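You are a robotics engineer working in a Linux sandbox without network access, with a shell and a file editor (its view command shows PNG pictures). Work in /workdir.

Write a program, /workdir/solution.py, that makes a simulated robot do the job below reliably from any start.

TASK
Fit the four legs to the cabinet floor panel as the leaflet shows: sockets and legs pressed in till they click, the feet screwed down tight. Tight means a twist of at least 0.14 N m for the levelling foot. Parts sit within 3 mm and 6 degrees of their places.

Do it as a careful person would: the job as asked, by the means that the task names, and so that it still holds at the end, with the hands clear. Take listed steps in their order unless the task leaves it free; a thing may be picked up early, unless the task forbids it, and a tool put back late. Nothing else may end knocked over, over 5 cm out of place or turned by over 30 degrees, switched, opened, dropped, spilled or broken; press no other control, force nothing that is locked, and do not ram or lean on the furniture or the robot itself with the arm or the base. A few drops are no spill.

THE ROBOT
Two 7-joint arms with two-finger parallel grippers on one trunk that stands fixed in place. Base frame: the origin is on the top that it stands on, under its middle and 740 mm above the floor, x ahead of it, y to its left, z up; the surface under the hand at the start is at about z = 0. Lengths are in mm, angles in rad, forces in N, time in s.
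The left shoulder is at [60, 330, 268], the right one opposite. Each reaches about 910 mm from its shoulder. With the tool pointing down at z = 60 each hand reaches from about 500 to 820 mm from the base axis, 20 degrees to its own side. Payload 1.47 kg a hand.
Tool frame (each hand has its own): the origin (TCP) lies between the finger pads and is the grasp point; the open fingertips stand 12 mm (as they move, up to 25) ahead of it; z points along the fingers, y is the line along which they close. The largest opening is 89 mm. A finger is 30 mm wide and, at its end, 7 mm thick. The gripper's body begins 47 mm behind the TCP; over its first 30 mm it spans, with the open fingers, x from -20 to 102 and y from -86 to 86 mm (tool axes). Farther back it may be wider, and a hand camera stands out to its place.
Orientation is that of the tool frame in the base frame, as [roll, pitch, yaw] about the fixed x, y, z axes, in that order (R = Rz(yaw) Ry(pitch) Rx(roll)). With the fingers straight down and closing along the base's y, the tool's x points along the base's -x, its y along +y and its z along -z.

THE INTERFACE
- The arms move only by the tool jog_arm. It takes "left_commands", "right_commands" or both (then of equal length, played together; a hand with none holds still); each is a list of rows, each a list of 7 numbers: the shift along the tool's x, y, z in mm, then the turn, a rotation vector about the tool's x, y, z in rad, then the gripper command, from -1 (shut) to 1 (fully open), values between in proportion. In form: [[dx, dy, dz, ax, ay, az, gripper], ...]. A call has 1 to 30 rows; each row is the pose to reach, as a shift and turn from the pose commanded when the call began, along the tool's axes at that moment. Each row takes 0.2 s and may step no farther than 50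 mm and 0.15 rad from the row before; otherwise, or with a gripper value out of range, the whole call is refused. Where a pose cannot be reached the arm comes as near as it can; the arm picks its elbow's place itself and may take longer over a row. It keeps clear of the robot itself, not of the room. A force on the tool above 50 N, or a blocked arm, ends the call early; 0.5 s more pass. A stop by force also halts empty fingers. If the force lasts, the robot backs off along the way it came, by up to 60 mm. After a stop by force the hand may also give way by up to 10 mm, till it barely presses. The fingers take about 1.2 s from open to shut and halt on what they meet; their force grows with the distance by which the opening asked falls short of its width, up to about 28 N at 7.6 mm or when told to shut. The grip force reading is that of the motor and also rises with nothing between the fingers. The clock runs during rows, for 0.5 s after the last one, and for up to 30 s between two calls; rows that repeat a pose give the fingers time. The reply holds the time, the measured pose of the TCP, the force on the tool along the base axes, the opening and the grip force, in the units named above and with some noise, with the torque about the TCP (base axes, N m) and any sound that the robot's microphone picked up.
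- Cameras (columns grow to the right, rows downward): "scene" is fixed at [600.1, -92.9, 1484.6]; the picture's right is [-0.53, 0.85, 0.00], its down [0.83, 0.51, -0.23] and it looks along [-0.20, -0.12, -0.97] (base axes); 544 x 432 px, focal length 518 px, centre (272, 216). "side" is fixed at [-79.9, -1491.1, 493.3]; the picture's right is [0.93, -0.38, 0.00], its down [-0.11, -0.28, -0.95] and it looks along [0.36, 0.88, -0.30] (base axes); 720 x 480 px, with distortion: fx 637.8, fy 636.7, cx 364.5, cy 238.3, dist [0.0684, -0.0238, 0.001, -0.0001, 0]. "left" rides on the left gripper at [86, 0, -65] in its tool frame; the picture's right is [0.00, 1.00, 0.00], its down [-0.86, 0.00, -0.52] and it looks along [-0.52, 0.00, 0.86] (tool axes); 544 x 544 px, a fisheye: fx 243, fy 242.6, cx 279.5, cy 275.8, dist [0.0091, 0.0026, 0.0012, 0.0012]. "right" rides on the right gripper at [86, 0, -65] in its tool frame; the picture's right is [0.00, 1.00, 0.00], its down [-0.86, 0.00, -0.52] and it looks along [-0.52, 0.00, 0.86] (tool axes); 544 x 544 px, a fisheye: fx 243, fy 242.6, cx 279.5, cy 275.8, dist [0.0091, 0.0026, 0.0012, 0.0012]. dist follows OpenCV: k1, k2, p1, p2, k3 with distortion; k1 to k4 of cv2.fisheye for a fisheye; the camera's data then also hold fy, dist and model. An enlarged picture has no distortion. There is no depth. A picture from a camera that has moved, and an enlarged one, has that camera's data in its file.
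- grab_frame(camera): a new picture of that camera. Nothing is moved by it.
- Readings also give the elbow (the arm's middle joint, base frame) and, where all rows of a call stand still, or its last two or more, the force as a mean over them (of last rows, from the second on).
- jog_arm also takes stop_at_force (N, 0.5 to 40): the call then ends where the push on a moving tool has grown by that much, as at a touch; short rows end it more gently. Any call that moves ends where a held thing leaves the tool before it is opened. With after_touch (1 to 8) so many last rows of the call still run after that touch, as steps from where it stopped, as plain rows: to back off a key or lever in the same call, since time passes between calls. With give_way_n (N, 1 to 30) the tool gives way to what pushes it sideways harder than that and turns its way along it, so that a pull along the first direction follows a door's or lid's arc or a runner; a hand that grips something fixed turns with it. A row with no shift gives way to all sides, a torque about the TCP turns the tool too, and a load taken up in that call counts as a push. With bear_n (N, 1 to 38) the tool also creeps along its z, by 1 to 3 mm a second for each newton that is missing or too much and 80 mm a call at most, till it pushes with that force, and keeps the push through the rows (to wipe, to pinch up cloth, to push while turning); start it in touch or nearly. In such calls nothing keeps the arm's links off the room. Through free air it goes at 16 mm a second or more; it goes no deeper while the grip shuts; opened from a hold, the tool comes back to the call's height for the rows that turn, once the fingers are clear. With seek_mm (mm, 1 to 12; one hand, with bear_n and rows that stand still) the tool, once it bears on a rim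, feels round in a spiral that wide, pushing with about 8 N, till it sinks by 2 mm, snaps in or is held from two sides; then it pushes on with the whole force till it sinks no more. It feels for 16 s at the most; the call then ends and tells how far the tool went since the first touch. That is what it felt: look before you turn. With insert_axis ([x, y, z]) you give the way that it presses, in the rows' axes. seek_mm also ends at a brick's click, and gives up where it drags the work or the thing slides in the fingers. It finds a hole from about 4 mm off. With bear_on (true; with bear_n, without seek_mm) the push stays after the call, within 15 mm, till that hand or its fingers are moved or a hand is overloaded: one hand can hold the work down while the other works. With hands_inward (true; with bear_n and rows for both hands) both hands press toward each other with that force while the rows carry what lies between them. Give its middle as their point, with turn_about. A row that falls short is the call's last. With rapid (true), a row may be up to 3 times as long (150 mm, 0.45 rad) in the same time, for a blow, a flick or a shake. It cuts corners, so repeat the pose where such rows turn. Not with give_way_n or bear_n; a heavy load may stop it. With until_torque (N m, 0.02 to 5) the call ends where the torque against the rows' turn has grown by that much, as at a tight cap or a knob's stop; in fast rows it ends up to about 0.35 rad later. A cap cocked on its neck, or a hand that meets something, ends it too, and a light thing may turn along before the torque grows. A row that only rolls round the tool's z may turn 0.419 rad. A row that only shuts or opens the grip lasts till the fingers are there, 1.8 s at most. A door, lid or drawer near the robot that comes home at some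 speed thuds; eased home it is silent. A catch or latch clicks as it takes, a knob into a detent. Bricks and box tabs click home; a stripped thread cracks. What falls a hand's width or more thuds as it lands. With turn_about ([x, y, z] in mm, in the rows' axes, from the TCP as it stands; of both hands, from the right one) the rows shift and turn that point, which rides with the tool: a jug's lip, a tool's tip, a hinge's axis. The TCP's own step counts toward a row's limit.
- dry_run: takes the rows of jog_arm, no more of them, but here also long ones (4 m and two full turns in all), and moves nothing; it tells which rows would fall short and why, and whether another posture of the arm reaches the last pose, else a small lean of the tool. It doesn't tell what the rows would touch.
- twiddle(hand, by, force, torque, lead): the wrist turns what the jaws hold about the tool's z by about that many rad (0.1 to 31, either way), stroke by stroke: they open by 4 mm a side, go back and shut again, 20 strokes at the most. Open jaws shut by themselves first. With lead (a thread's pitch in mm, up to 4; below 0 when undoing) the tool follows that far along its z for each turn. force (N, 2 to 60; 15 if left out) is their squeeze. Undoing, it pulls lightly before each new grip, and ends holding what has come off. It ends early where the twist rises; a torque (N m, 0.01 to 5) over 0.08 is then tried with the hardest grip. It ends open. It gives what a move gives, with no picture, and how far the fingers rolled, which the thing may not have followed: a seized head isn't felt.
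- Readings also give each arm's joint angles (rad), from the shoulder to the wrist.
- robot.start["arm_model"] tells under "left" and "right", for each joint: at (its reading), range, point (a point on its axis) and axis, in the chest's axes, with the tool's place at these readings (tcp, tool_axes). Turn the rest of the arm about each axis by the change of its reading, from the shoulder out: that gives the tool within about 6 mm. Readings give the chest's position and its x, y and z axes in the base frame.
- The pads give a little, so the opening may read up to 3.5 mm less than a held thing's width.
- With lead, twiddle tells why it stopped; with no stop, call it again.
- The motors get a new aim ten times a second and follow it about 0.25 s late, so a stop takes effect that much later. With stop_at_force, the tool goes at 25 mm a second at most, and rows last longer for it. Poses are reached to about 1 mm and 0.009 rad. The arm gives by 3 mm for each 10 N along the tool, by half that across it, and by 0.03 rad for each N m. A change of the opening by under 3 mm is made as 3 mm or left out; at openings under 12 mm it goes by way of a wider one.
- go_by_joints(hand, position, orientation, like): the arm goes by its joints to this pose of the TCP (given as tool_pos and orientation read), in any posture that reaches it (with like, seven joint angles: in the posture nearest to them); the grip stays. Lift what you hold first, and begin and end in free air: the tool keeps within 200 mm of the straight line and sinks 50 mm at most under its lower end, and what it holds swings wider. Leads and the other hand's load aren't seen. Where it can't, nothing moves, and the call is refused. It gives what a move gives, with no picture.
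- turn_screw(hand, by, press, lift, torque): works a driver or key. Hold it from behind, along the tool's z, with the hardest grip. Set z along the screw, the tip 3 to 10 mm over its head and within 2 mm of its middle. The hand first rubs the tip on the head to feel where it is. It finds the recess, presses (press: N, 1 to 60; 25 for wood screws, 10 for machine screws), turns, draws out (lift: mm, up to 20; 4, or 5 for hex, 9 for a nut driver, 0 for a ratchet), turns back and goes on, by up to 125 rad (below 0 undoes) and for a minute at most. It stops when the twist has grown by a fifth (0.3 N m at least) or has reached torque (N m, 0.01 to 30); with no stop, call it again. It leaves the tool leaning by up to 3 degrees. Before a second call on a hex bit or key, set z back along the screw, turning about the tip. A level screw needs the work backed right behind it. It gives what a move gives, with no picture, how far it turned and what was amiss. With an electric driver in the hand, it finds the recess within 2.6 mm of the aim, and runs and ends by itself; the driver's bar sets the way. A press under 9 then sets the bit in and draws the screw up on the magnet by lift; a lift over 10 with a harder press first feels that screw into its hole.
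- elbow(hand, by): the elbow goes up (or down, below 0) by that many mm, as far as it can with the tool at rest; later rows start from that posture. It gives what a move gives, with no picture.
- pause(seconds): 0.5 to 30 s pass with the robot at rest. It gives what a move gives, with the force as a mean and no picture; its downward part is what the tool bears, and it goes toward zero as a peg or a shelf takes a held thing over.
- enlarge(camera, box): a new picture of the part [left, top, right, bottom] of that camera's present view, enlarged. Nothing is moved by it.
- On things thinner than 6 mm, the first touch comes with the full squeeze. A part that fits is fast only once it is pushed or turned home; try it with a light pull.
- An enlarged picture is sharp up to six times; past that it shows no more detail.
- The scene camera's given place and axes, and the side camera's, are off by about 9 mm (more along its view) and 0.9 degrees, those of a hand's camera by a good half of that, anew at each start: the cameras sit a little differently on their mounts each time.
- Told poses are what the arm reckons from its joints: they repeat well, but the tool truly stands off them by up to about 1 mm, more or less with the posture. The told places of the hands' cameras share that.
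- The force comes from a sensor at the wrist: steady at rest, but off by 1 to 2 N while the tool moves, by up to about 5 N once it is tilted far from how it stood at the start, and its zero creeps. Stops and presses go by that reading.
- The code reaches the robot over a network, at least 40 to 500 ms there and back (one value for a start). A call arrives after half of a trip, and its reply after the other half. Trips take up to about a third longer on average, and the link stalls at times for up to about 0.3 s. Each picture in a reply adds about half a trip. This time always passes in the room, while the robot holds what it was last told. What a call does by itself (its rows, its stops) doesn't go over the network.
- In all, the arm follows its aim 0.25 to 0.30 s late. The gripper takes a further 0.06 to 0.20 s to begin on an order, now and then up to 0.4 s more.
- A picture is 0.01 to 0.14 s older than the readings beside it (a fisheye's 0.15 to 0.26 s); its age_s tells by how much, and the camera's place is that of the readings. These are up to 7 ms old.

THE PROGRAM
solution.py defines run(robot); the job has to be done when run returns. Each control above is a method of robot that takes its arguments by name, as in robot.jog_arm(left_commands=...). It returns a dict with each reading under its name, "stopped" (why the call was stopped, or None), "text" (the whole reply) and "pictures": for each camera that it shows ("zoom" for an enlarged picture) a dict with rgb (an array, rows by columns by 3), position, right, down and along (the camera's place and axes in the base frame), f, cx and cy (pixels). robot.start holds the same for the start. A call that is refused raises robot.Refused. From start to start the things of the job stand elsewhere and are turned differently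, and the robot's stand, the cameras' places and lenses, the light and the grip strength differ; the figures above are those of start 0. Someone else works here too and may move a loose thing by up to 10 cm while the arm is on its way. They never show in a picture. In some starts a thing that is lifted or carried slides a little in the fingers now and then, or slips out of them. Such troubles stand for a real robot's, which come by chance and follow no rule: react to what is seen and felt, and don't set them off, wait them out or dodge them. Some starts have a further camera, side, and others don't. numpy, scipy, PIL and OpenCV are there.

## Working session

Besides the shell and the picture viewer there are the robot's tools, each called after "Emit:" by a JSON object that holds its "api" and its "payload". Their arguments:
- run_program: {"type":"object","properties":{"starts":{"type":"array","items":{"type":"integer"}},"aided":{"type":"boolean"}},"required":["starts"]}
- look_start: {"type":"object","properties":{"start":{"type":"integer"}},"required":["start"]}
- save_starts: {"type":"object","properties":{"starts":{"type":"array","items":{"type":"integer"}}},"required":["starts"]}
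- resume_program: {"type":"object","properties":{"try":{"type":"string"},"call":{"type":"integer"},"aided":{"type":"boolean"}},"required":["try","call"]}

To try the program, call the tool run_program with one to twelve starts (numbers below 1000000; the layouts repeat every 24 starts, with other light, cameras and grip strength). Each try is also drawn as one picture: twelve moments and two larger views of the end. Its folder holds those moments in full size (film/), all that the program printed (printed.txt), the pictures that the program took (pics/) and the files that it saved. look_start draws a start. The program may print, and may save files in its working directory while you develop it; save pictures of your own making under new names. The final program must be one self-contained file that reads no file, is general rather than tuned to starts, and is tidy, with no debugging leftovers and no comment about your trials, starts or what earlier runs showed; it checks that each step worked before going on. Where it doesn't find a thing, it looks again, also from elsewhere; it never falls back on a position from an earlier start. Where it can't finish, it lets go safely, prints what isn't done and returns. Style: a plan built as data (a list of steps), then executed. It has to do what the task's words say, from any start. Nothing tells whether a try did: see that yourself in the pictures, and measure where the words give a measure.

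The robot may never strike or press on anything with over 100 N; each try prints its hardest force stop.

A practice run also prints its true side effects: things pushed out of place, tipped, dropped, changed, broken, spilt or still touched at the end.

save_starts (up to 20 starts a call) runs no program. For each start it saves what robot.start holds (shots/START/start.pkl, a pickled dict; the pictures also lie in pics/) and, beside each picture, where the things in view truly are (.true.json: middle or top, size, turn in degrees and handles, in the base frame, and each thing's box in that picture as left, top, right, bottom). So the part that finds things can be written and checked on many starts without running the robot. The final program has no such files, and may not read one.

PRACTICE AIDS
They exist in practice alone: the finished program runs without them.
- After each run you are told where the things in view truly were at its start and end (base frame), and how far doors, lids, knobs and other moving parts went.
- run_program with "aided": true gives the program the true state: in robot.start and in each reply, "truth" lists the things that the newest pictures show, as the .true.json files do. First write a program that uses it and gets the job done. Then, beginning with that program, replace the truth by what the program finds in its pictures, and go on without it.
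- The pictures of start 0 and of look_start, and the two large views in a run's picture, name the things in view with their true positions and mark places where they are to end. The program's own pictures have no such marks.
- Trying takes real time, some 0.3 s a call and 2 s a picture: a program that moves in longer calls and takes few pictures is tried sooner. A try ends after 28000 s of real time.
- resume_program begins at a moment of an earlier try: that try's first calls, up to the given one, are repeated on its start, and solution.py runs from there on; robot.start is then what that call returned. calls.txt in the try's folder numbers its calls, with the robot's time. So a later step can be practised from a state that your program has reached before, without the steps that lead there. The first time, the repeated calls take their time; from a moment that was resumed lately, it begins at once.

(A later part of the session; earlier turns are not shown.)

```bash
cd /workdir; cat src/10_model.py src/20_vision.py
```

```text
"""Fit four sockets, four legs and four levelling feet to a cabinet floor panel.

The hand cameras find the bench, the leaflet, the panel and the parts, and are
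calibrated on the panel. Arm moves are planned against that model. Lengths are
in mm, angles in rad; a pose is a 4 x 4 matrix in the base frame.
"""

import itertools
import re
from collections import namedtuple
from contextlib import suppress
from functools import lru_cache

import cv2
import numpy as np
from scipy import ndimage
from scipy.optimize import linear_sum_assignment
from scipy.spatial.transform import Rotation

# ---------------------------------------------------------------- the things

BENCH = (1400.0, 900.0)
LEAFLET = (420.0, 193.0, 265.0)
PANEL = (450.0, 264.0, 18.0)
HOLES = np.array([[175.0, 85, 18], [-175, 85, 18], [-175, -85, 18], [175, -85, 18]])
HOLE_RADIUS = 10.0

# A part is a stack of cylinders (from, to, radius) along its own z, which
# points up once it is fitted.
SHAPES = {
    'socket': ((0, 12, 9.75), (12, 17, 29.0), (17, 44, 20.8)),
    'leg': ((0, 75.5, 16.3), (75.5, 101, 14.3), (101, 105, 13.0)),
    'foot': ((0, 28, 19.5), (28, 40, 28.5)),
}
CLUTTER = ((0, 70, 55.0),)      # room taken up by a thing that is no part of the job
# Elevations of that axis at which a part can rest; the usual one comes first.
RESTS = {
    'socket': np.radians([90, -90, -17.5, 58]),
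    'leg': np.radians([0, 90, -90]),
    'foot': np.radians([90, -90, 17.8]),
}
# Held from its upper end, then from its lower end: the width between the pads
# and the place along the axis that the fingertips reach.
GRIPS = {
    'socket': ((42.0, 20.0), (58.0, 26.0)),
    'leg': ((32.5, 38.0), (32.5, 72.0)),
    'foot': ((57.0, 17.0), (39.0, 25.0)),
}
# Height of a part's lower end over the bench: at first touch, and when home.
ENTRY = {'socket': 18.0, 'leg': 50.0, 'foot': 128.0}
SEAT = {'socket': 6.0, 'leg': 23.0, 'foot': 101.0}
THREAD_START = 110.0
THREAD_PITCH = 3.0
TIGHT = 0.22        # N m

UP = np.array([0.0, 0.0, 1.0])


class Setback(Exception):
    """A step did not work out, and may be tried again."""


class NoWay(Setback):
    """An arm finds no clear way to a posture."""


# ------------------------------------------------------------------ geometry

def pose_of(position=(0, 0, 0), turn=(0, 0, 0)):
    """The pose with this position and this rotation vector."""
    pose = np.eye(4)
    pose[:3, :3] = cv2.Rodrigues(np.array(turn, float))[0]
    pose[:3, 3] = position
    return pose


def flat_pose(x, y, yaw):
    return pose_of((x, y, 0), (0, 0, yaw))


def inverse(pose):
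    return np.linalg.inv(pose)


def apply(pose, points):
    return np.asarray(points, float) @ pose[:3, :3].T + pose[:3, 3]


def shifted(pose, shift):
    return pose_of(shift) @ pose


def turn_of(matrix):
    return Rotation.from_matrix(matrix[:3, :3]).as_rotvec()


def yaw_of(pose):
    """Heading of a pose whose y axis is level."""
    return np.arctan2(-pose[0, 1], pose[1, 1])


def length(vectors):
    return np.linalg.norm(vectors, axis=-1)


def upright(pose, way):
    """The pose, turned on the spot as little as will make its z axis point this way."""
    lean = np.cross(pose[:3, 2], way)
    turned = pose_of(turn=lean / np.sinc(np.arcsin(length(lean)) / np.pi)) @ pose
    turned[:3, 3] = pose[:3, 3]
    return turned


def axis_turns(axis, angles):
    """Rotation matrices about coordinate axis 0, 1 or 2."""
    i, j = (axis + 1) % 3, (axis + 2) % 3
    turns = np.zeros(np.shape(angles) + (3, 3))
    turns[..., axis, axis] = 1
    turns[..., i, i] = turns[..., j, j] = np.cos(angles)
    turns[..., j, i] = np.sin(angles)
    turns[..., i, j] = -turns[..., j, i]
    return turns


def resting_pose(kind, rest, xy, yaw, floor):
    """Pose of a part that rests on a level surface with its middle over xy."""
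    elevation = RESTS[kind][rest]
    low = min(end * np.sin(elevation) - radius * np.cos(elevation)
              for *ends, radius in SHAPES[kind] for end in ends)
    back = SHAPES[kind][-1][1] / 2 * np.cos(elevation)
    return flat_pose(*xy, yaw) @ pose_of((-back, 0, floor - low), (0, np.pi / 2 - elevation, 0))


class Part:
    """A loose part; distance is that from which it was seen, lengthened where it was seen poorly."""

    def __init__(self, kind, rest, pose, distance=0.0):
        self.kind, self.rest, self.pose, self.distance = kind, rest, pose, distance
        self.shape = SHAPES[kind]
        self.failures = 0

    @property
    def middle(self):
        return apply(self.pose, (0, 0, self.shape[-1][1] / 2))

    @property
    def standing(self):
        return abs(self.pose[2, 2]) > 0.99

    def is_like(self, other):
        return self.kind == other.kind and self.pose[:3, 2] @ other.pose[:3, 2] > 0.8

    def overlaps(self, other):
        """Whether two sightings take up the same room, and so are of the same part."""
        a, b = (part_spheres(part.shape, part.pose) for part in (self, other))
        return (length(a[:, None, :3] - b[:, :3]) < 0.7 * (a[:, 3:] + b[:, 3])).any()


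# ----------------------------------------------------------------- the robot

HANDS = ('left', 'right')
OTHER = {'left': 'right', 'right': 'left'}
OPEN = 89.0
# The model is that of the right arm; the left arm is its mirror image.
MIRROR = {'left': np.array([1.0, -1, 1]), 'right': np.ones(3)}
SHOULDER = np.array([60.0, -330, 268])
OFFSETS = np.array([[0, 0, 0], [0, 0, 0], [0, -293, 0], [52.5, 0, 0],
                    [77.5, -342.5, 0], [0, 0, 0], [76, 97, 0]])
TWISTS = axis_turns(0, np.array([0, -1, 1, 1, 1, 1, -1]) * np.pi / 2)
SENSE = np.array([1, 1, 1, -1, 1, 1, 1])
ZERO = np.array([0, 0, 0, np.pi, 0, 0, 0])
TOOL_LENGTH = 149.8
CAMERA = pose_of((86, 0, -65), (0, -0.5427, 0)) @ flat_pose(0, 0, np.pi / 2)
LOWER = np.array([-3.054, -2.025, -3.054, -0.052, -3.054, -1.658, -3.054])
UPPER = np.array([3.054, 2.059, 3.054, 3.159, 3.054, 3.107, 3.054])

# Capsules (link, end, end, radius) around the links.
LINKS = (
    (0, (0, 0, -110), (0, 0, 0), 52), (0, (0, 0, 0), (0, 45, 0), 52),
    (1, (0, 0, 85), (0, -115, 85), 52), (1, (0, -120, 85), (0, -120, 0), 50),
    (1, (0, -120, 0), (0, -210, 0), 47),
    (2, (0, 0, -90), (52, 0, 0), 48), (2, (52, 0, 0), (52, -30, 0), 45),
    (3, (0, 0, 70), (77, -60, 70), 44), (3, (77, -70, 70), (77, -70, 0), 42),
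    (3, (77, -70, 0), (77, -170, 0), 41),
    (4, (0, 0, -170), (0, 60, -70), 35), (4, (0, 62, -70), (0, 62, 0), 38),
    (5, (0, 0, -30), (0, 0, 10), 42), (5, (0, 0, 10), (76, -15, 0), 42),
    (5, (76, -20, 0), (76, 70, 0), 42),
    (6, (0, 0, -30), (0, 0, 20), 42),
)
# Cylinders (end, end, radius) of the camera mast and of the right arm's base.
MAST = (
    ((0, 0, 0), (0, 0, 58), 50), ((0, 0, 58), (0, 0, 90), 33),
    ((-90, -15, 96), (70, -15, 96), 14), ((-90, 15, 96), (70, 15, 96), 14),
    ((-88, 0, 84), (-88, 0, 125), 34), ((-8, 0, 105), (-175, 0, 720), 22),
    ((-175, 0, 700), (-175, 0, 870), 24), ((-130, -75, 820), (-130, 75, 820), 60),
)
BASE = (
    ((60, -330, 0), (60, -330, 14), 64), ((60, -330, 0), (60, -330, 170), 50),
    ((60, -330, 40), (-35, -330, 40), 32),
)
OWN_BERTH = 13.0    # the robot will not come nearer to its own arms


def shoulder(hand):
    return SHOULDER * MIRROR[hand]


def mirrored(hand, pose):
    flip = np.append(MIRROR[hand], 1)
    return pose * flip * flip[:, None]


def link_frames(joints):
    """Axes and origins of the seven links and the tool, for any batch of postures."""
    spins = axis_turns(2, np.asarray(joints) * SENSE + ZERO)
    axes, origin = np.eye(3), np.zeros(spins.shape[:-3] + (3,)) + SHOULDER
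    all_axes, origins = [], []
    for i in range(7):
        origin = origin + axes @ OFFSETS[i]
        axes = axes @ TWISTS[i] @ spins[..., i, :, :]
        all_axes.append(axes)
        origins.append(origin)
    return (np.stack(all_axes + [axes], -3),
            np.stack(origins + [origin + TOOL_LENGTH * axes[..., 2]], -2))


def tool_pose(hand, joints):
    axes, origins = link_frames(joints)
    pose = np.eye(4)
    pose[:3, :3], pose[:3, 3] = axes[7], origins[7]
    return mirrored(hand, pose)


def jacobian(axes, origins):
    """Tool speed for each joint's; shifts are in units of 300 mm."""
    spin = axes[..., :7, :, 2] * SENSE[:, None]
    shift = np.cross(spin, origins[..., 7:, :] - origins[..., :7, :]) / 300
    return np.swapaxes(np.concatenate([shift, spin], -1), -1, -2)


def postures(hand, pose, spare=0.08):
    """Postures that reach a pose, solved in closed form for many last joint angles."""
    pose = mirrored(hand, pose)
    t7 = np.arange(-2.96, 2.97, 0.08)
    wrist = pose[:3, :3] @ axis_turns(2, -t7) @ TWISTS[6].T
    span = pose[:3, 3] - TOOL_LENGTH * pose[:3, 2] - wrist @ OFFSETS[6] - SHOULDER
    upper, crank, knee, fore = -OFFSETS[2, 1], OFFSETS[3, 0], OFFSETS[4, 0], -OFFSETS[4, 1]
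    m, n = crank * knee - upper * fore, crank * fore + upper * knee
    found = []
    with np.errstate(invalid='ignore', divide='ignore'):
        excess = (span ** 2).sum(1) - upper ** 2 - crank ** 2 - knee ** 2 - fore ** 2
        t4 = np.arctan2(n, m) - np.arccos(excess / 2 / np.hypot(m, n))
        c, s = np.cos(t4)[:, None], np.sin(t4)[:, None]
        a, b = crank + knee * c + fore * s, upper + knee * s - fore * c
        dx, dy = (span * wrist[..., 0]).sum(1), (span * wrist[..., 1]).sum(1)
        for bend in (1, -1):
            t6 = np.arctan2(dx, dy) + bend * np.arccos((a * s - b * c)[:, 0] / np.hypot(dx, dy))
            z5 = wrist[..., 0] * np.sin(t6)[:, None] + wrist[..., 1] * np.cos(t6)[:, None]
            x3 = (c * span + b * z5) / (a * c + b * s)
            z3 = (s * span - a * z5) / (a * c + b * s)
            y3 = np.cross(z3, x3)
            t5 = np.arctan2((wrist[..., 2] * (c * x3 + s * z3)).sum(1), (wrist[..., 2] * y3).sum(1))
            t6 = (t6 + np.pi) % (2 * np.pi) - np.pi
            for k in (1, -1):
                t1, t2 = np.arctan2(k * z3[:, 1], k * z3[:, 0]), k * np.arccos(z3[:, 2])
                t3 = np.arctan2(k * y3[:, 2], -k * x3[:, 2])
                found.append((np.stack([t1, t2, t3, t4, t5, t6, t7], 1) - ZERO) * SENSE)
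    found = np.concatenate(found)
    return found[((found > LOWER + spare) & (found < UPPER - spare)).all(1)]


def follow(hand, joints, goal, steps=4):
    """Postures along the straight line to a pose with the least joint motion, or None."""
    start = mirrored(hand, tool_pose(hand, joints))
    goal = mirrored(hand, goal)
    turn = turn_of(goal[:3, :3] @ start[:3, :3].T)
    way = [np.asarray(joints, float)]
    for share in np.arange(1, steps + 1) / steps:
        position = start[:3, 3] + share * (goal[:3, 3] - start[:3, 3])
        facing = pose_of(turn=turn * share)[:3, :3] @ start[:3, :3]
        joints = way[-1]
        for _ in range(6):
            axes, origins = link_frames(joints)
            error = np.append((position - origins[7]) / 300, np.cross(axes[7].T, facing.T).sum(0) / 2)
            if length(error) < 1e-3:
                break
            rates = jacobian(axes, origins)
            joints = joints + rates.T @ np.linalg.solve(rates @ rates.T + 1e-4 * np.eye(6), error)
        else:
            return None
        if (joints < LOWER + 0.03).any() or (joints > UPPER - 0.03).any():
            return None
        way.append(joints)
    return np.array(way)


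def beads(start, end, radius):
    """Spheres (x, y, z, radius) that fill a capsule."""
    count = 1 + int(np.ceil(length(np.subtract(end, start)) / radius))
    return np.c_[np.linspace(start, end, count), np.full(count, radius)]


def fingertip(opening):
    """How far the fingertips stand ahead of the TCP."""
    return np.interp(opening, (33, 42, 58, 75, 89), (24.5, 23.5, 21.5, 17.5, 12))


@lru_cache(maxsize=None)
def hand_spheres(opening):
    """Spheres that fill the gripper and its camera, in the tool frame."""
    tip, pad = fingertip(opening), opening / 2
    knuckle = (0, np.interp(opening, (0, 33, 58, 89), (42, 57, 67, 77)),
               np.interp(opening, (0, 33, 58, 89), (-42, -48, -55, -68)))
    half = np.concatenate([
        beads((-12, pad + 4, tip - 4), (12, pad + 4, tip - 4), 4.5)[::2],
        *(beads((-9, pad + 7, tip - back), (9, pad + 7, tip - back), 7.5)[::3] for back in (12, 23, 34)),
        beads((0, pad + 12, tip - 45), knuckle, 12), beads(knuckle, (0, 45, -82), 12)[1:],
        [(x, y, -60, 16) for x in (-10, 10) for y in (12, 36)], [(0, 24, -90, 32), (0, 10, -120, 39)]])
    middle = [(-40, 0, -100, 23), (91, 0, -77, 22), (68, 0, -99, 11), (48, 0, -112, 11)]
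    return np.concatenate([half, half * (1, -1, 1, 1), middle])


def part_spheres(shape, pose):
    """Spheres that fill a part."""
    spheres = []
    for low, high, radius in shape:
        size = min(radius, max((high - low) / 2, 6))
        if size > 0.6 * radius:
            inset = min(radius, (high - low) / 2)
            spheres += list(beads((0, 0, low + inset), (0, 0, high - inset), radius))
        else:
            spheres += [((radius - size) * np.cos(a), (radius - size) * np.sin(a), (low + high) / 2, size)
                        for a in np.arange(10) * np.pi / 5]
    spheres = np.array(spheres, float)
    return np.c_[apply(pose, spheres[:, :3]), spheres[:, 3]]


class Body:
    """Spheres that fill one arm, its hand and the load in it."""

    def __init__(self, hand, opening=OPEN, load=None):
        groups = [(link, beads(*capsule)) for link, *capsule in LINKS]
        groups.append((7, hand_spheres(round(opening))))
        if load is not None:
            groups.append((7, load))
        self.hand, self.loaded = hand, load is not None
        self.link = np.concatenate([np.full(len(spheres), link) for link, spheres in groups])
        spheres = np.concatenate([spheres for _, spheres in groups])
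        self.local, self.radius = spheres[:, :3], spheres[:, 3]

    def centres(self, joints):
        axes, origins = link_frames(joints)
        return MIRROR[self.hand] * np.concatenate(
            [self.local[self.link == i] @ np.swapaxes(axes[..., i, :, :], -1, -2) + origins[..., i, None, :]
             for i in range(8)], -2)

    def spheres(self, joints):
        return np.c_[self.centres(joints), self.radius]

    def own_gap(self, centres):
        """The least gap between the two halves of the arm."""
        gaps = []
        for far, near in ((self.link >= 5, self.link <= 2), (self.link == 4, self.link <= 1)):
            a, b = centres[:, far], centres[:, near]
            square = (a * a).sum(2)[:, :, None] + (b * b).sum(2)[:, None] - 2 * a @ np.swapaxes(b, 1, 2)
            gaps.append((np.sqrt(np.abs(square)) - self.radius[far, None] - self.radius[near]).min((1, 2)))
        return np.minimum(*gaps)

    def gaps(self, solids, joints, berth=OWN_BERTH):
        """For each posture, the least gap around the arm and that around the hand."""
        centres = self.centres(joints)
        moving = self.link > 0
        gaps = solids.distance(centres[:, moving]) - self.radius[moving]
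        in_hand = self.link[moving] == 7
< truncated lines 375-571 >
....8 * np.percentile(self.grey, 80)
        self.wood &= self.grey > 0.3 * self.level
        self.white = (self.tint < WOOD_TINT / 2) & (self.grey > 0.7 * self.level)

    def bend(self, angle):
        return angle * np.polyval([*self.fisheye[::-1], 1], angle * angle)

    def image_of(self, points):
        """Pixels of points that are given in the camera's frame."""
        if self.fisheye is None:
            scale = 1 / np.maximum(points[..., 2], 1e-3)
        else:
            out = np.hypot(points[..., 0], points[..., 1]) + 1e-9
            scale = self.bend(np.arctan2(out, points[..., 2])) / out
        return points[..., :2] * scale[..., None] * self.focal + self.centre

    def project(self, points):
        return self.image_of(apply(self.to_camera, points))

    def ground(self, pixels, height):
        """Where the rays through pixels of a hand camera meet a level plane."""
        flat = (np.asarray(pixels, float) - self.centre) / self.focal
        bent = angle = length(flat)[..., None] + 1e-9
        for _ in range(4):
            angle = angle * bent / self.bend(angle)
        rays = np.concatenate([flat * np.sin(angle) / bent, np.cos(angle)], -1) @ self.pose[:3, :3].T
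        return self.pose[:3, 3] + rays * (height - self.pose[2, 3]) / np.minimum(rays[..., 2:], -1e-3)

    def sample(self, mask, pixels):
        """A mask's values at pixels; zero outside the picture."""
        column, row = np.moveaxis(np.round(np.clip(pixels, -1, 9999)).astype(int), -1, 0)
        inside = (column >= 0) & (column < self.size[1]) & (row >= 0) & (row < self.size[0])
        return mask[row * inside, column * inside] * inside

    def hull(self, corners):
        """The image of a convex solid, as a mask."""
        share = np.linspace(0, 1, 9)[:, None, None, None]
        points = apply(self.to_camera, corners[:, None] * share + corners * (1 - share)).reshape(-1, 3)
        pixels = self.image_of(points[points[:, 2] > 0]).astype(np.float32)
        return fill(np.zeros(self.size, np.uint8), [cv2.convexHull(pixels)[:, 0]] if len(pixels) else []) > 0

    def hide(self, mask):
        self.clear = self.clear & ~mask

    def edges(self, pixels, outline, span):
        """For each pixel, the way along its normal to a bright-to-dark edge, and whether there is one."""
        ways = np.arange(-span - 1, span + 1.01, 0.5)
        probes = (pixels[:, None] + ways[:, None] * outline.normals[:, None]).astype(np.float32)
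        rows = np.arange(len(pixels))
        values = cv2.remap(self.rgb, probes, None, cv2.INTER_LINEAR)[rows, :, outline.channels]
        fall = values[:, :-2] - values[:, 2:]
        weight = 1 - 0.4 * (ways[1:-1] / span) ** 2
        # The panel's own edge is the one that begins in its white top.
        white = values[:, np.maximum(np.arange(fall.shape[1]) - 2, 0)] / (values.max(1, keepdims=True) + 1)
        weight = weight * np.where(outline.channels[:, None] == BLUE, white ** 3, 1)
        best = np.argmax((fall * weight)[:, 2:-2], 1) + 2
        best += np.argmax([fall[rows, best + k] for k in (-1, 0, 1)], 0) - 1
        before, peak, after = (fall[rows, best + k] for k in (-1, 0, 1))
        way = ways[best + 1] - GLARE + 0.25 * (after - before) / np.maximum(2 * peak - before - after, 1e-3)
        found = (peak >= np.maximum(before, after)) & (peak > 2 + 0.03 * values[rows, best])
        return way, found & self.sample(self.clear, pixels + way[:, None] * outline.normals)


# ------------------------------------------------- outlines and their fitting

@lru_cache(maxsize=None)
def rims_of(shape):
    turn = np.arange(32) * np.pi / 16
    return np.array([[(radius * np.cos(a), radius * np.sin(a), z) for z in (low, high) for a in turn]
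                     for low, high, radius in shape])


def silhouette(view, shape, relative):
    """Convex polygons that make up a part's image; relative is its pose in the camera."""
    pixels = view.image_of(apply(relative, rims_of(shape))).astype(np.float32)
    return [cv2.convexHull(rims)[:, 0] for rims in pixels]


def part_outline(view, shape, relative):
    """Points of a part that lie on the border of its image."""
    rims = rims_of(shape)
    pixels = view.image_of(apply(relative, rims))
    hulls = []
    for points, image in zip(rims, pixels):
        order = cv2.convexHull(image.astype(np.float32), returnPoints=False)[:, 0]
        sides = image[np.roll(order, -1)] - image[order]
        inward = sides[:, ::-1] * (-1, 1) / (length(sides)[:, None] + 1e-9)
        spans = points[np.roll(order, -1)] - points[order]
        counts = np.ceil(length(spans) / 4.5).astype(int)
        which = np.repeat(np.arange(len(order)), counts)
        share = np.concatenate([(np.arange(count) + 0.5) / count for count in counts])
        hulls.append((points[order][which] + share[:, None] * spans[which], inward[which],
                      image[order][which] + share[:, None] * sides[which], inward, (inward * image[order]).sum(1)))
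    points, normals = [], []
    for hull in hulls:
        outer = np.ones(len(hull[0]), bool)
        for other in hulls:
            if other is not hull:
                outer &= (hull[2] @ other[3].T - other[4]).min(1) < -0.2
        points.append(hull[0][outer])
        normals.append(hull[1][outer])
    points = np.concatenate(points)
    return Outline(points, np.concatenate(normals), np.full(len(points), RED))


def panel_outline(view, scene, relative):
    """The panel's edges, its empty holes and the borders of the parts fitted to it."""
    half = np.array(PANEL[:2]) / 2
    points, along = [], []
    for axis, side in itertools.product((0, 1), (1, -1)):
        for way in np.arange(4 - half[1 - axis], half[1 - axis] - 3, 6):
            points.append(np.append(np.roll((side * half[axis], way), axis), PANEL[2]))
            along.append(np.append(np.roll((side, 0), axis), 0))
    ring = np.array([(np.cos(a), np.sin(a), 0) for a in np.arange(24) * np.pi / 12])
    outlines = []
    for hole, place in enumerate(HOLES):
        if scene.fitted[hole]:
            foot = pose_of((*place[:2], 0))
            stack = part_outline(view, scene.stack(hole), relative @ foot)
            outlines.append(stack._replace(points=apply(foot, stack.points)))
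        else:
            points += list(place + HOLE_RADIUS * ring)
            along += list(-ring)
    points, outward = np.array(points), np.array(along)
    pixels = view.image_of(apply(relative, points))
    tangents = view.image_of(apply(relative, points + np.cross(UP, outward))) - pixels
    normals = tangents[:, ::-1] * (-1, 1) / (length(tangents)[:, None] + 1e-9)
    outlines.append(Outline(points, normals, np.full(len(points), BLUE)))
    return Outline(*(np.concatenate(column) for column in zip(*outlines)))


def match_edges(view, outline, relative, span):
    """Outline points with the edge found for each, and the number of points in plain view."""
    pixels = view.image_of(apply(relative, outline.points))
    shown = view.sample(view.clear, pixels)
    outline, pixels = Outline(*(column[shown] for column in outline)), pixels[shown]
    if not shown.any():
        return outline.points, outline.normals, np.zeros(0), 0
    way, found = view.edges(pixels, outline, span)
    targets = (pixels * outline.normals).sum(1) + way
    return outline.points[found], outline.normals[found], targets[found], shown.sum()


def fit_edges(views, outline_of, relative_of, spread, spans):
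    """Fit a model to the edges in views.

    relative_of(view, values) is the model's pose in a camera; the values start
    at zero and may stray by spread. Returns them, the share of the visible
    outline that then lies on an edge, and the number of such points.
    """
    spread = np.asarray(spread, float)
    values = np.zeros(len(spread))
    for span in spans:
        matches = []
        for view in views:
            relative = relative_of(view, values)
            matches.append(match_edges(view, outline_of(view, relative), relative, span))

        def misses(trial):
            return np.concatenate([
                (view.image_of(apply(relative_of(view, trial), points)) * normals).sum(1) - targets
                for view, (points, normals, targets, _) in zip(views, matches)])

        miss = misses(values)
        slopes = np.array([misses(values + step) - miss for step in np.diag(spread * 1e-3)]).T * 1e3
        change = np.zeros(len(spread))
        for scale in np.geomspace(span / 2, max(span / 8, 0.5), 6):
            weights = 1 / (1 + ((miss + slopes @ change) / scale) ** 2) ** 2 / 2
            change = -np.linalg.solve((slopes.T * weights) @ slopes + np.eye(len(spread)),
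                                      (slopes.T * weights) @ miss + values / spread)
        values = values + change * spread
    hits = np.exp(-(misses(values) / 0.9) ** 2).sum()
    return values, hits / max(sum(match[3] for match in matches), 1), hits


# ----------------------------------------------- the bench, leaflet and panel

def overhead(views, colour, height):
    """For each cell of the grid: how many views show the colour there, and how many another."""
    having, lacking = np.zeros((2,) + GRID.shape[:2], np.float32)
    for view in views:
        points = at_height(GRID, height)
        pixels = view.project(points)
        steep = length(GRID - view.pose[:2, 3]) < 2.6 * (view.pose[2, 3] - height)
        shown, has = view.sample(view.clear, pixels) & steep, view.sample(getattr(view, colour), pixels)
        having += shown & has
        lacking += shown & ~has
    return having, lacking


def box(x, y, width, depth):
    """A rectangle with soft edges."""
    return np.clip(np.minimum(width / 2 - np.abs(x), depth / 2 - np.abs(y)) / CELL + 0.5, 0, 1)


def best_place(layers, reach, yaws, allowed=True):
    """The score and level pose at which patterns, as functions of x and y, best match their maps."""
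    offsets = np.arange(-reach, reach + 1, CELL)
    dx, dy = np.meshgrid(offsets, offsets, indexing='ij')

    def match(yaw):
        x, y = dx * np.cos(yaw) + dy * np.sin(yaw), dy * np.cos(yaw) - dx * np.sin(yaw)
        score = sum(cv2.filter2D(layer.astype(np.float32), -1, pattern(x, y).astype(np.float32),
                                 borderType=cv2.BORDER_CONSTANT) for layer, pattern in layers)
        score = np.where(allowed, score, -np.inf)
        return score.max(), yaw, tuple(GRID.reshape(-1, 2)[np.argmax(score)])

    yaw = max(map(match, yaws))[1]
    score, yaw, xy = max(map(match, yaw + np.radians([-2, -1, 0, 1, 2])))
    return score, flat_pose(*xy, yaw)


def find_bench(views):
    wood, other = overhead(views, 'wood', 0)
    share = (wood - other) / (wood + other + 0.5)
    inside = np.where(wood > 0, np.maximum(share, 0), 0.3 * share)
    return best_place([(inside, lambda x, y: box(x, y, *BENCH)),
                       (-share, lambda x, y: box(x, y, BENCH[0] + 200, BENCH[1] + 200) - box(x, y, *BENCH))],
                      950, np.radians(np.arange(0, 180, 4)), length(GRID) < 800)[1]


def find_panel(views, allowed):
    """The likeliest place of a white rectangle of the panel's size."""
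    white, other = overhead(views, 'white', PANEL[2])
    share = (white - other) / (white + other + 0.5)
    width, depth = PANEL[:2]
    return best_place([(share, lambda x, y: 3 * box(x, y, width, depth) - 2 * box(x, y, width + 60, depth + 60))],
                      300, np.radians(np.arange(0, 180, 4)), allowed)[1]


def find_leaflet(views, scene):
    """The leaflet hides the wood under it and stands by the wall; returns it and the bench facing that wall."""
    wood, other = overhead(views, 'wood', 0)
    points = at_height(GRID, 0)
    free = (scene.inset(scene.bench, BENCH, points) > 10) & (scene.inset(scene.panel, PANEL, points) < -10)
    hidden = free * (other - 3 * wood) / (other + 3 * wood + 0.3)
    width, depth = LEAFLET[:2]
    options = []
    for half_turn in (0, np.pi):
        bench = scene.bench @ flat_pose(0, 0, half_turn)
        from_wall = BENCH[1] / 2 - apply(inverse(bench), points)[..., 1]
        score, leaflet = best_place(
            [(hidden, lambda x, y: 2 * box(x, y + depth / 4, width, depth / 2)
              - box(x, y + depth / 4 + 20, width + 80, depth / 2 + 40))],
            300, yaw_of(bench) + np.radians(np.arange(-20, 21, 4)), (from_wall > 50) & (from_wall < 300))
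        options.append((score, leaflet, bench))
    return max(options, key=lambda option: option[0])[1:]


def refine_panel(view, scene, panel, spans):
    """The panel's pose from its edges in one view, with the support for it."""
    values, support, hits = fit_edges(
        [view], lambda view, relative: panel_outline(view, scene, relative),
        lambda view, values: view.to_camera @ panel @ flat_pose(*values), (10, 10, 0.05), spans)
    return panel @ flat_pose(*values), support, hits


def slid(held, shift, pivot):
    """A part's pose in the hand once it has shifted and pivoted between the pads."""
    return pose_of(shift + 10 * UP, (0, pivot, 0)) @ shifted(held, -10 * UP)


def refine_hold(view, shape, held):
    """A part's pose in the hand from its edges, with the support for it."""
    tool = view.to_camera @ view.told @ inverse(CAMERA)
    values, support, hits = fit_edges(
        [view], lambda view, relative: part_outline(view, shape, relative),
        lambda view, values: tool @ slid(held, values[:3], values[3]), (2, 0.7, 2, 0.05), (16, 9, 4, 2))
    return slid(held, values[:3], values[3]), support, hits


def find_hold(view, shape, held, down):
    """The same, also where the part has slid far; down is in the tool's axes."""
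    found = refine_hold(view, shape, held)
    if found[1] < 0.7:
        fits = [refine_hold(view, shape, slid(held, slide * down * (1, 0, 1), pivot))
                for slide in (0, 6, 12, 18) for pivot in (-0.4, -0.2, 0, 0.2, 0.4)]
        best = max(fits, key=lambda fit: fit[1] * (fit[2] > 20))
        if best[1] > max(found[1] + 0.2, 0.6) and best[2] > 20:
            return refine_hold(view, shape, best[0])
    return found


def seat_error(view, scene, hole):
    """How far the topmost part in a hole stands over its seat, with the support for it."""
    shape = scene.stack(hole)[-2:]
    values, support, _ = fit_edges(
        [view], lambda view, relative: part_outline(view, shape, relative),
        lambda view, values: view.to_camera @ scene.hole_pose(hole, values[0]), (5,), (12, 6, 3, 2))
    return values[0], support


def calibrate(views, scene):
    """One hand camera's mounting error and the panel's pose, from several views of it."""
    values, support, hits = fit_edges(
        views, lambda view, relative: panel_outline(view, scene, relative),
        lambda view, values: inverse(view.told @ pose_of(values[:3], values[3:6]))
        @ scene.panel @ flat_pose(*values[6:]),
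        (6, 6, 10, 0.01, 0.01, 0.01, 15, 15, 0.05), (14, 9, 5, 3, 2, 2))
    return values[:6], scene.panel @ flat_pose(*values[6:]), support, hits
```

```bash
cd /workdir; sed -n 370,496p src/10_model.py; sed -n 1,78p src/20_vision.py
```

```text
        """For each posture, the least gap around the arm and that around the hand."""
        centres = self.centres(joints)
        moving = self.link > 0
        gaps = solids.distance(centres[:, moving]) - self.radius[moving]
        in_hand = self.link[moving] == 7
        return np.minimum(gaps[:, ~in_hand].min(1), self.own_gap(centres) - berth), gaps[:, in_hand].min(1)


# ----------------------------------------------------------------- the scene

def planes(pose, rows):
    """A convex solid as six planes (normal, offset), given in the frame of a pose."""
    rows = np.array(list(rows) + [rows[0]] * (6 - len(rows)), float)
    rows /= length(rows[:, :3])[:, None]
    normals = rows[:, :3] @ pose[:3, :3].T
    return np.c_[normals, rows[:, 3] + normals @ pose[:3, 3]]


def cylinders_of(shape, pose):
    return [(apply(pose, (0, 0, low)), apply(pose, (0, 0, high)), radius) for low, high, radius in shape]


def fixed_cylinders(mast_berth=0.0, base_berth=0.0):
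    return ([(start, end, radius + mast_berth) for start, end, radius in MAST]
            + [(MIRROR[hand] * start, MIRROR[hand] * end, radius + base_berth)
               for hand in HANDS for start, end, radius in BASE])


class Solids:
    """Convex solids, cylinders and spheres to keep clear of."""

    def __init__(self, convex, cylinders, spheres):
        self.planes = np.concatenate(convex).astype(np.float32)
        starts, ends, radii = (np.array(column, np.float32) for column in zip(*cylinders))
        self.middles, self.radii = (starts + ends) / 2, radii
        self.halves = length(ends - starts) / 2
        self.axes = (ends - starts) / (2 * self.halves[:, None])
        self.spheres = spheres.astype(np.float32)

    def distance(self, points, reach=120.0):
        """Distance of each point from the nearest solid; exact only within reach."""
        shape = points.shape[:-1]
        points = points.reshape(-1, 3).astype(np.float32)
        low, high = points.min(0) - reach, points.max(0) + reach
        sides = self.planes[:, :3] @ points.T - self.planes[:, 3:]
        least = sides.reshape(-1, 6, len(points)).max(1).min(0)

        def squares(centres):
            return np.abs((centres * centres).sum(1)[:, None] + (points * points).sum(1) - 2 * centres @ points.T)

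        size = (self.halves + self.radii)[:, None]
        near = ((self.middles + size > low) & (self.middles - size < high)).all(1)
        if near.any():
            along = self.axes[near] @ points.T - (self.axes[near] * self.middles[near]).sum(1)[:, None]
            out = np.sqrt(np.abs(squares(self.middles[near]) - along ** 2)) - self.radii[near, None]
            over = np.abs(along) - self.halves[near, None]
            gaps = np.where((out > 0) & (over > 0), np.sqrt(out * out + over * over), np.maximum(out, over))
            least = np.minimum(least, gaps.min(0))
        near = ((self.spheres[:, :3] > low - 50) & (self.spheres[:, :3] < high + 50)).all(1)
        if near.any():
            gaps = np.sqrt(squares(self.spheres[near, :3])) - self.spheres[near, 3:]
            least = np.minimum(least, gaps.min(0))
        return least.reshape(shape)


class Scene:
    """What is known of the room. The y axes of bench and leaflet point to the wall."""

    def __init__(self):
        self.bench = self.leaflet = self.panel = None
        self.loose = []
        self.clutter = []
        self.fitted = [[] for _ in HOLES]

    def hole_pose(self, hole, height=0.0):
        return self.panel @ pose_of((*HOLES[hole, :2], height))

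    def needed(self, kind):
        return sum(kind not in fitted for fitted in self.fitted)

    def stack(self, hole):
        """The shape of what stands out of a hole."""
        return tuple((max(low + SEAT[kind], PANEL[2]), high + SEAT[kind], radius)
                     for kind in self.fitted[hole] for low, high, radius in SHAPES[kind]
                     if high + SEAT[kind] > PANEL[2])

    def inset(self, thing, size, points):
        """How far points lie inside the outline of the bench or the panel."""
        local = apply(inverse(thing), points)[..., :2]
        return (np.array(size[:2]) / 2 - np.abs(local)).min(-1)

    def floor(self, point):
        return PANEL[2] if self.inset(self.panel, PANEL, point) > 0 else 0.0

    def leaflet_corners(self):
        width, depth, height = LEAFLET
        return apply(self.leaflet, [(side * width / 2, y, z) for side in (-1, 1)
                                    for y, z in ((-depth / 2, 0), (depth / 2, 0), (30, height))])

    def solids(self, spheres=np.zeros((0, 4)), skip_part=None, skip_hole=None):
        end, wall = BENCH[0] / 2, BENCH[1] / 2
        width, depth, height = LEAFLET
        convex = [
            planes(np.eye(4), [(0, 0, 1, 0)]),
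            planes(self.bench, [(0, -1, 0, 25 - wall)]),
            # The shelf on the wall, with its brackets.
            planes(self.bench, [(0, -1, 0, 300 - wall), (0, -0.72, -1, -0.72 * wall - 520)]),
            # Whatever stands beyond the ends of the bench.
            planes(self.bench, [(-1, 0, 0, -end - 200), (0, 0, 1, 520)]),
            planes(self.bench, [(1, 0, 0, -end - 200), (0, 0, 1, 520)]),
            planes(self.leaflet, [(1, 0, 0, width / 2 + 12), (-1, 0, 0, width / 2 + 12), (0, 0, 1, height + 10),
                                  (0, -1, 0.46, depth / 2 + 12), (0, 1, 0, depth / 2 + 12)]),
            planes(self.panel, [(1, 0, 0, PANEL[0] / 2), (-1, 0, 0, PANEL[0] / 2), (0, 1, 0, PANEL[1] / 2),
                                (0, -1, 0, PANEL[1] / 2), (0, 0, 1, PANEL[2])]),
        ]
        cylinders = fixed_cylinders(4, OWN_BERTH)
        for xy in self.clutter:
            cylinders += cylinders_of(CLUTTER, flat_pose(*xy, 0))
        for part in self.loose:
            if part is not skip_part:
                cylinders += cylinders_of(part.shape, part.pose)
        for hole in range(len(HOLES)):
            if hole != skip_hole:
                cylinders += cylinders_of(self.stack(hole), self.hole_pose(hole))
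        return Solids(convex, cylinders, spheres)


# ------------------------------------------------------------------ pictures

RED, BLUE = 0, 2
WOOD_TINT = 0.33    # log(red / blue) of the bench top over that of white
GLARE = 0.2         # pixels by which bright areas spread into dark ones
CELL = 10.0
GRID = np.stack(np.meshgrid(np.arange(-700, 1400, CELL), np.arange(-1300, 1300, CELL), indexing='ij'), -1)
Outline = namedtuple('Outline', 'points normals channels')


def at_height(xy, height):
    return np.concatenate([xy, np.full(xy.shape[:-1] + (1,), height)], -1)


def disc(radius):
    return cv2.getStructuringElement(cv2.MORPH_ELLIPSE, (2 * radius + 1,) * 2)


def fill(mask, polygons, value=1):
    for polygon in polygons:
        cv2.fillConvexPoly(mask, np.round(np.clip(polygon, -4e3, 4e3) * 8).astype(np.int32), value, shift=3)
    return mask


class View:
    """A picture with its camera, and the pixels in which the robot is not in the way."""

    def __init__(self, camera, picture, robot_spheres, mount=np.zeros(6)):
        self.camera = camera
        axes = np.array([picture['right'], picture['down'], picture['along']], float).T
        self.told = pose_of(picture['position'], Rotation.from_matrix(axes).as_rotvec())
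        self.focal = np.array([picture['f'], picture.get('fy', picture['f'])])
        self.centre = np.array([picture['cx'], picture['cy']])
        self.fisheye = picture['dist'] if picture.get('model') == 'fisheye' else None
        self.rgb = cv2.GaussianBlur(np.asarray(picture['rgb'], np.float32), (0, 0), 0.8)
        self.size = self.rgb.shape[:2]
        self.robot_spheres = robot_spheres
        self.mount(mount)
        self.sort_colours()

    def mount(self, error):
        """Correct the told pose by the camera's mounting error, and mask the robot."""
        self.pose = self.told @ pose_of(error[:3], error[3:])
        self.to_camera = inverse(self.pose)
        clear = np.ones(self.size, np.uint8)
        if self.fisheye is not None:
            clear[:] = 0
            cv2.circle(clear, (self.size[1] // 2, self.size[0] // 2), self.size[0] // 2 - 9, 1, -1)
        centres, radii = apply(self.to_camera, self.robot_spheres[:, :3]), self.robot_spheres[:, 3]
        distance = length(centres)
        radii = radii + 1.5 + 0.015 * distance
        shown = (distance > 1.2 * radii) & (centres[:, 2] > -0.3 * distance)
        centres, radii, distance = centres[shown], radii[shown], distance[shown]
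        side = np.cross(centres, (0.6, 0.8, 0))
        side /= length(side)[:, None]
        ahead = centres / distance[:, None]
        turn = np.arange(12)[:, None, None] * np.pi / 6
        rims = ahead + np.tan(np.arcsin(radii / distance))[:, None] * (
            np.cos(turn) * side + np.sin(turn) * np.cross(ahead, side))
        fill(clear, self.image_of(rims).swapaxes(0, 1)[(rims[..., 2] > -0.7).all(0)], 0)
        self.clear = clear > 0

    def sort_colours(self):
        """Find the camera's colour cast, and with it the wood and the white."""
        smooth = cv2.blur(self.rgb, (3, 3))
        self.grey = smooth.mean(2)
        tint = np.log((smooth[..., RED] + 2) / (smooth[..., BLUE] + 2))
        counts, edges = np.histogram(tint[(self.grey > 60) & (self.grey < 245)], np.arange(-0.2, 0.8, 0.01))
        counts = np.sqrt(ndimage.gaussian_filter1d(counts.astype(float), 3))
        apart = round(WOOD_TINT * 100)
        cast = edges[np.argmax(counts[:50] + counts[apart:apart + 50])]
        self.tint = tint - cast
        self.wood = (self.tint > WOOD_TINT / 2) & (self.tint < 0.75) & (self.grey > 25)
        wood = self.wood & self.clear
        self.level = np.median(self.grey[wood]) if wood.sum() > 2000 else 0.8 * np.percentile(self.grey, 80)
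        self.wood &= self.grey > 0.3 * self.level
        self.white = (self.tint < WOOD_TINT / 2) & (self.grey > 0.7 * self.level)
```

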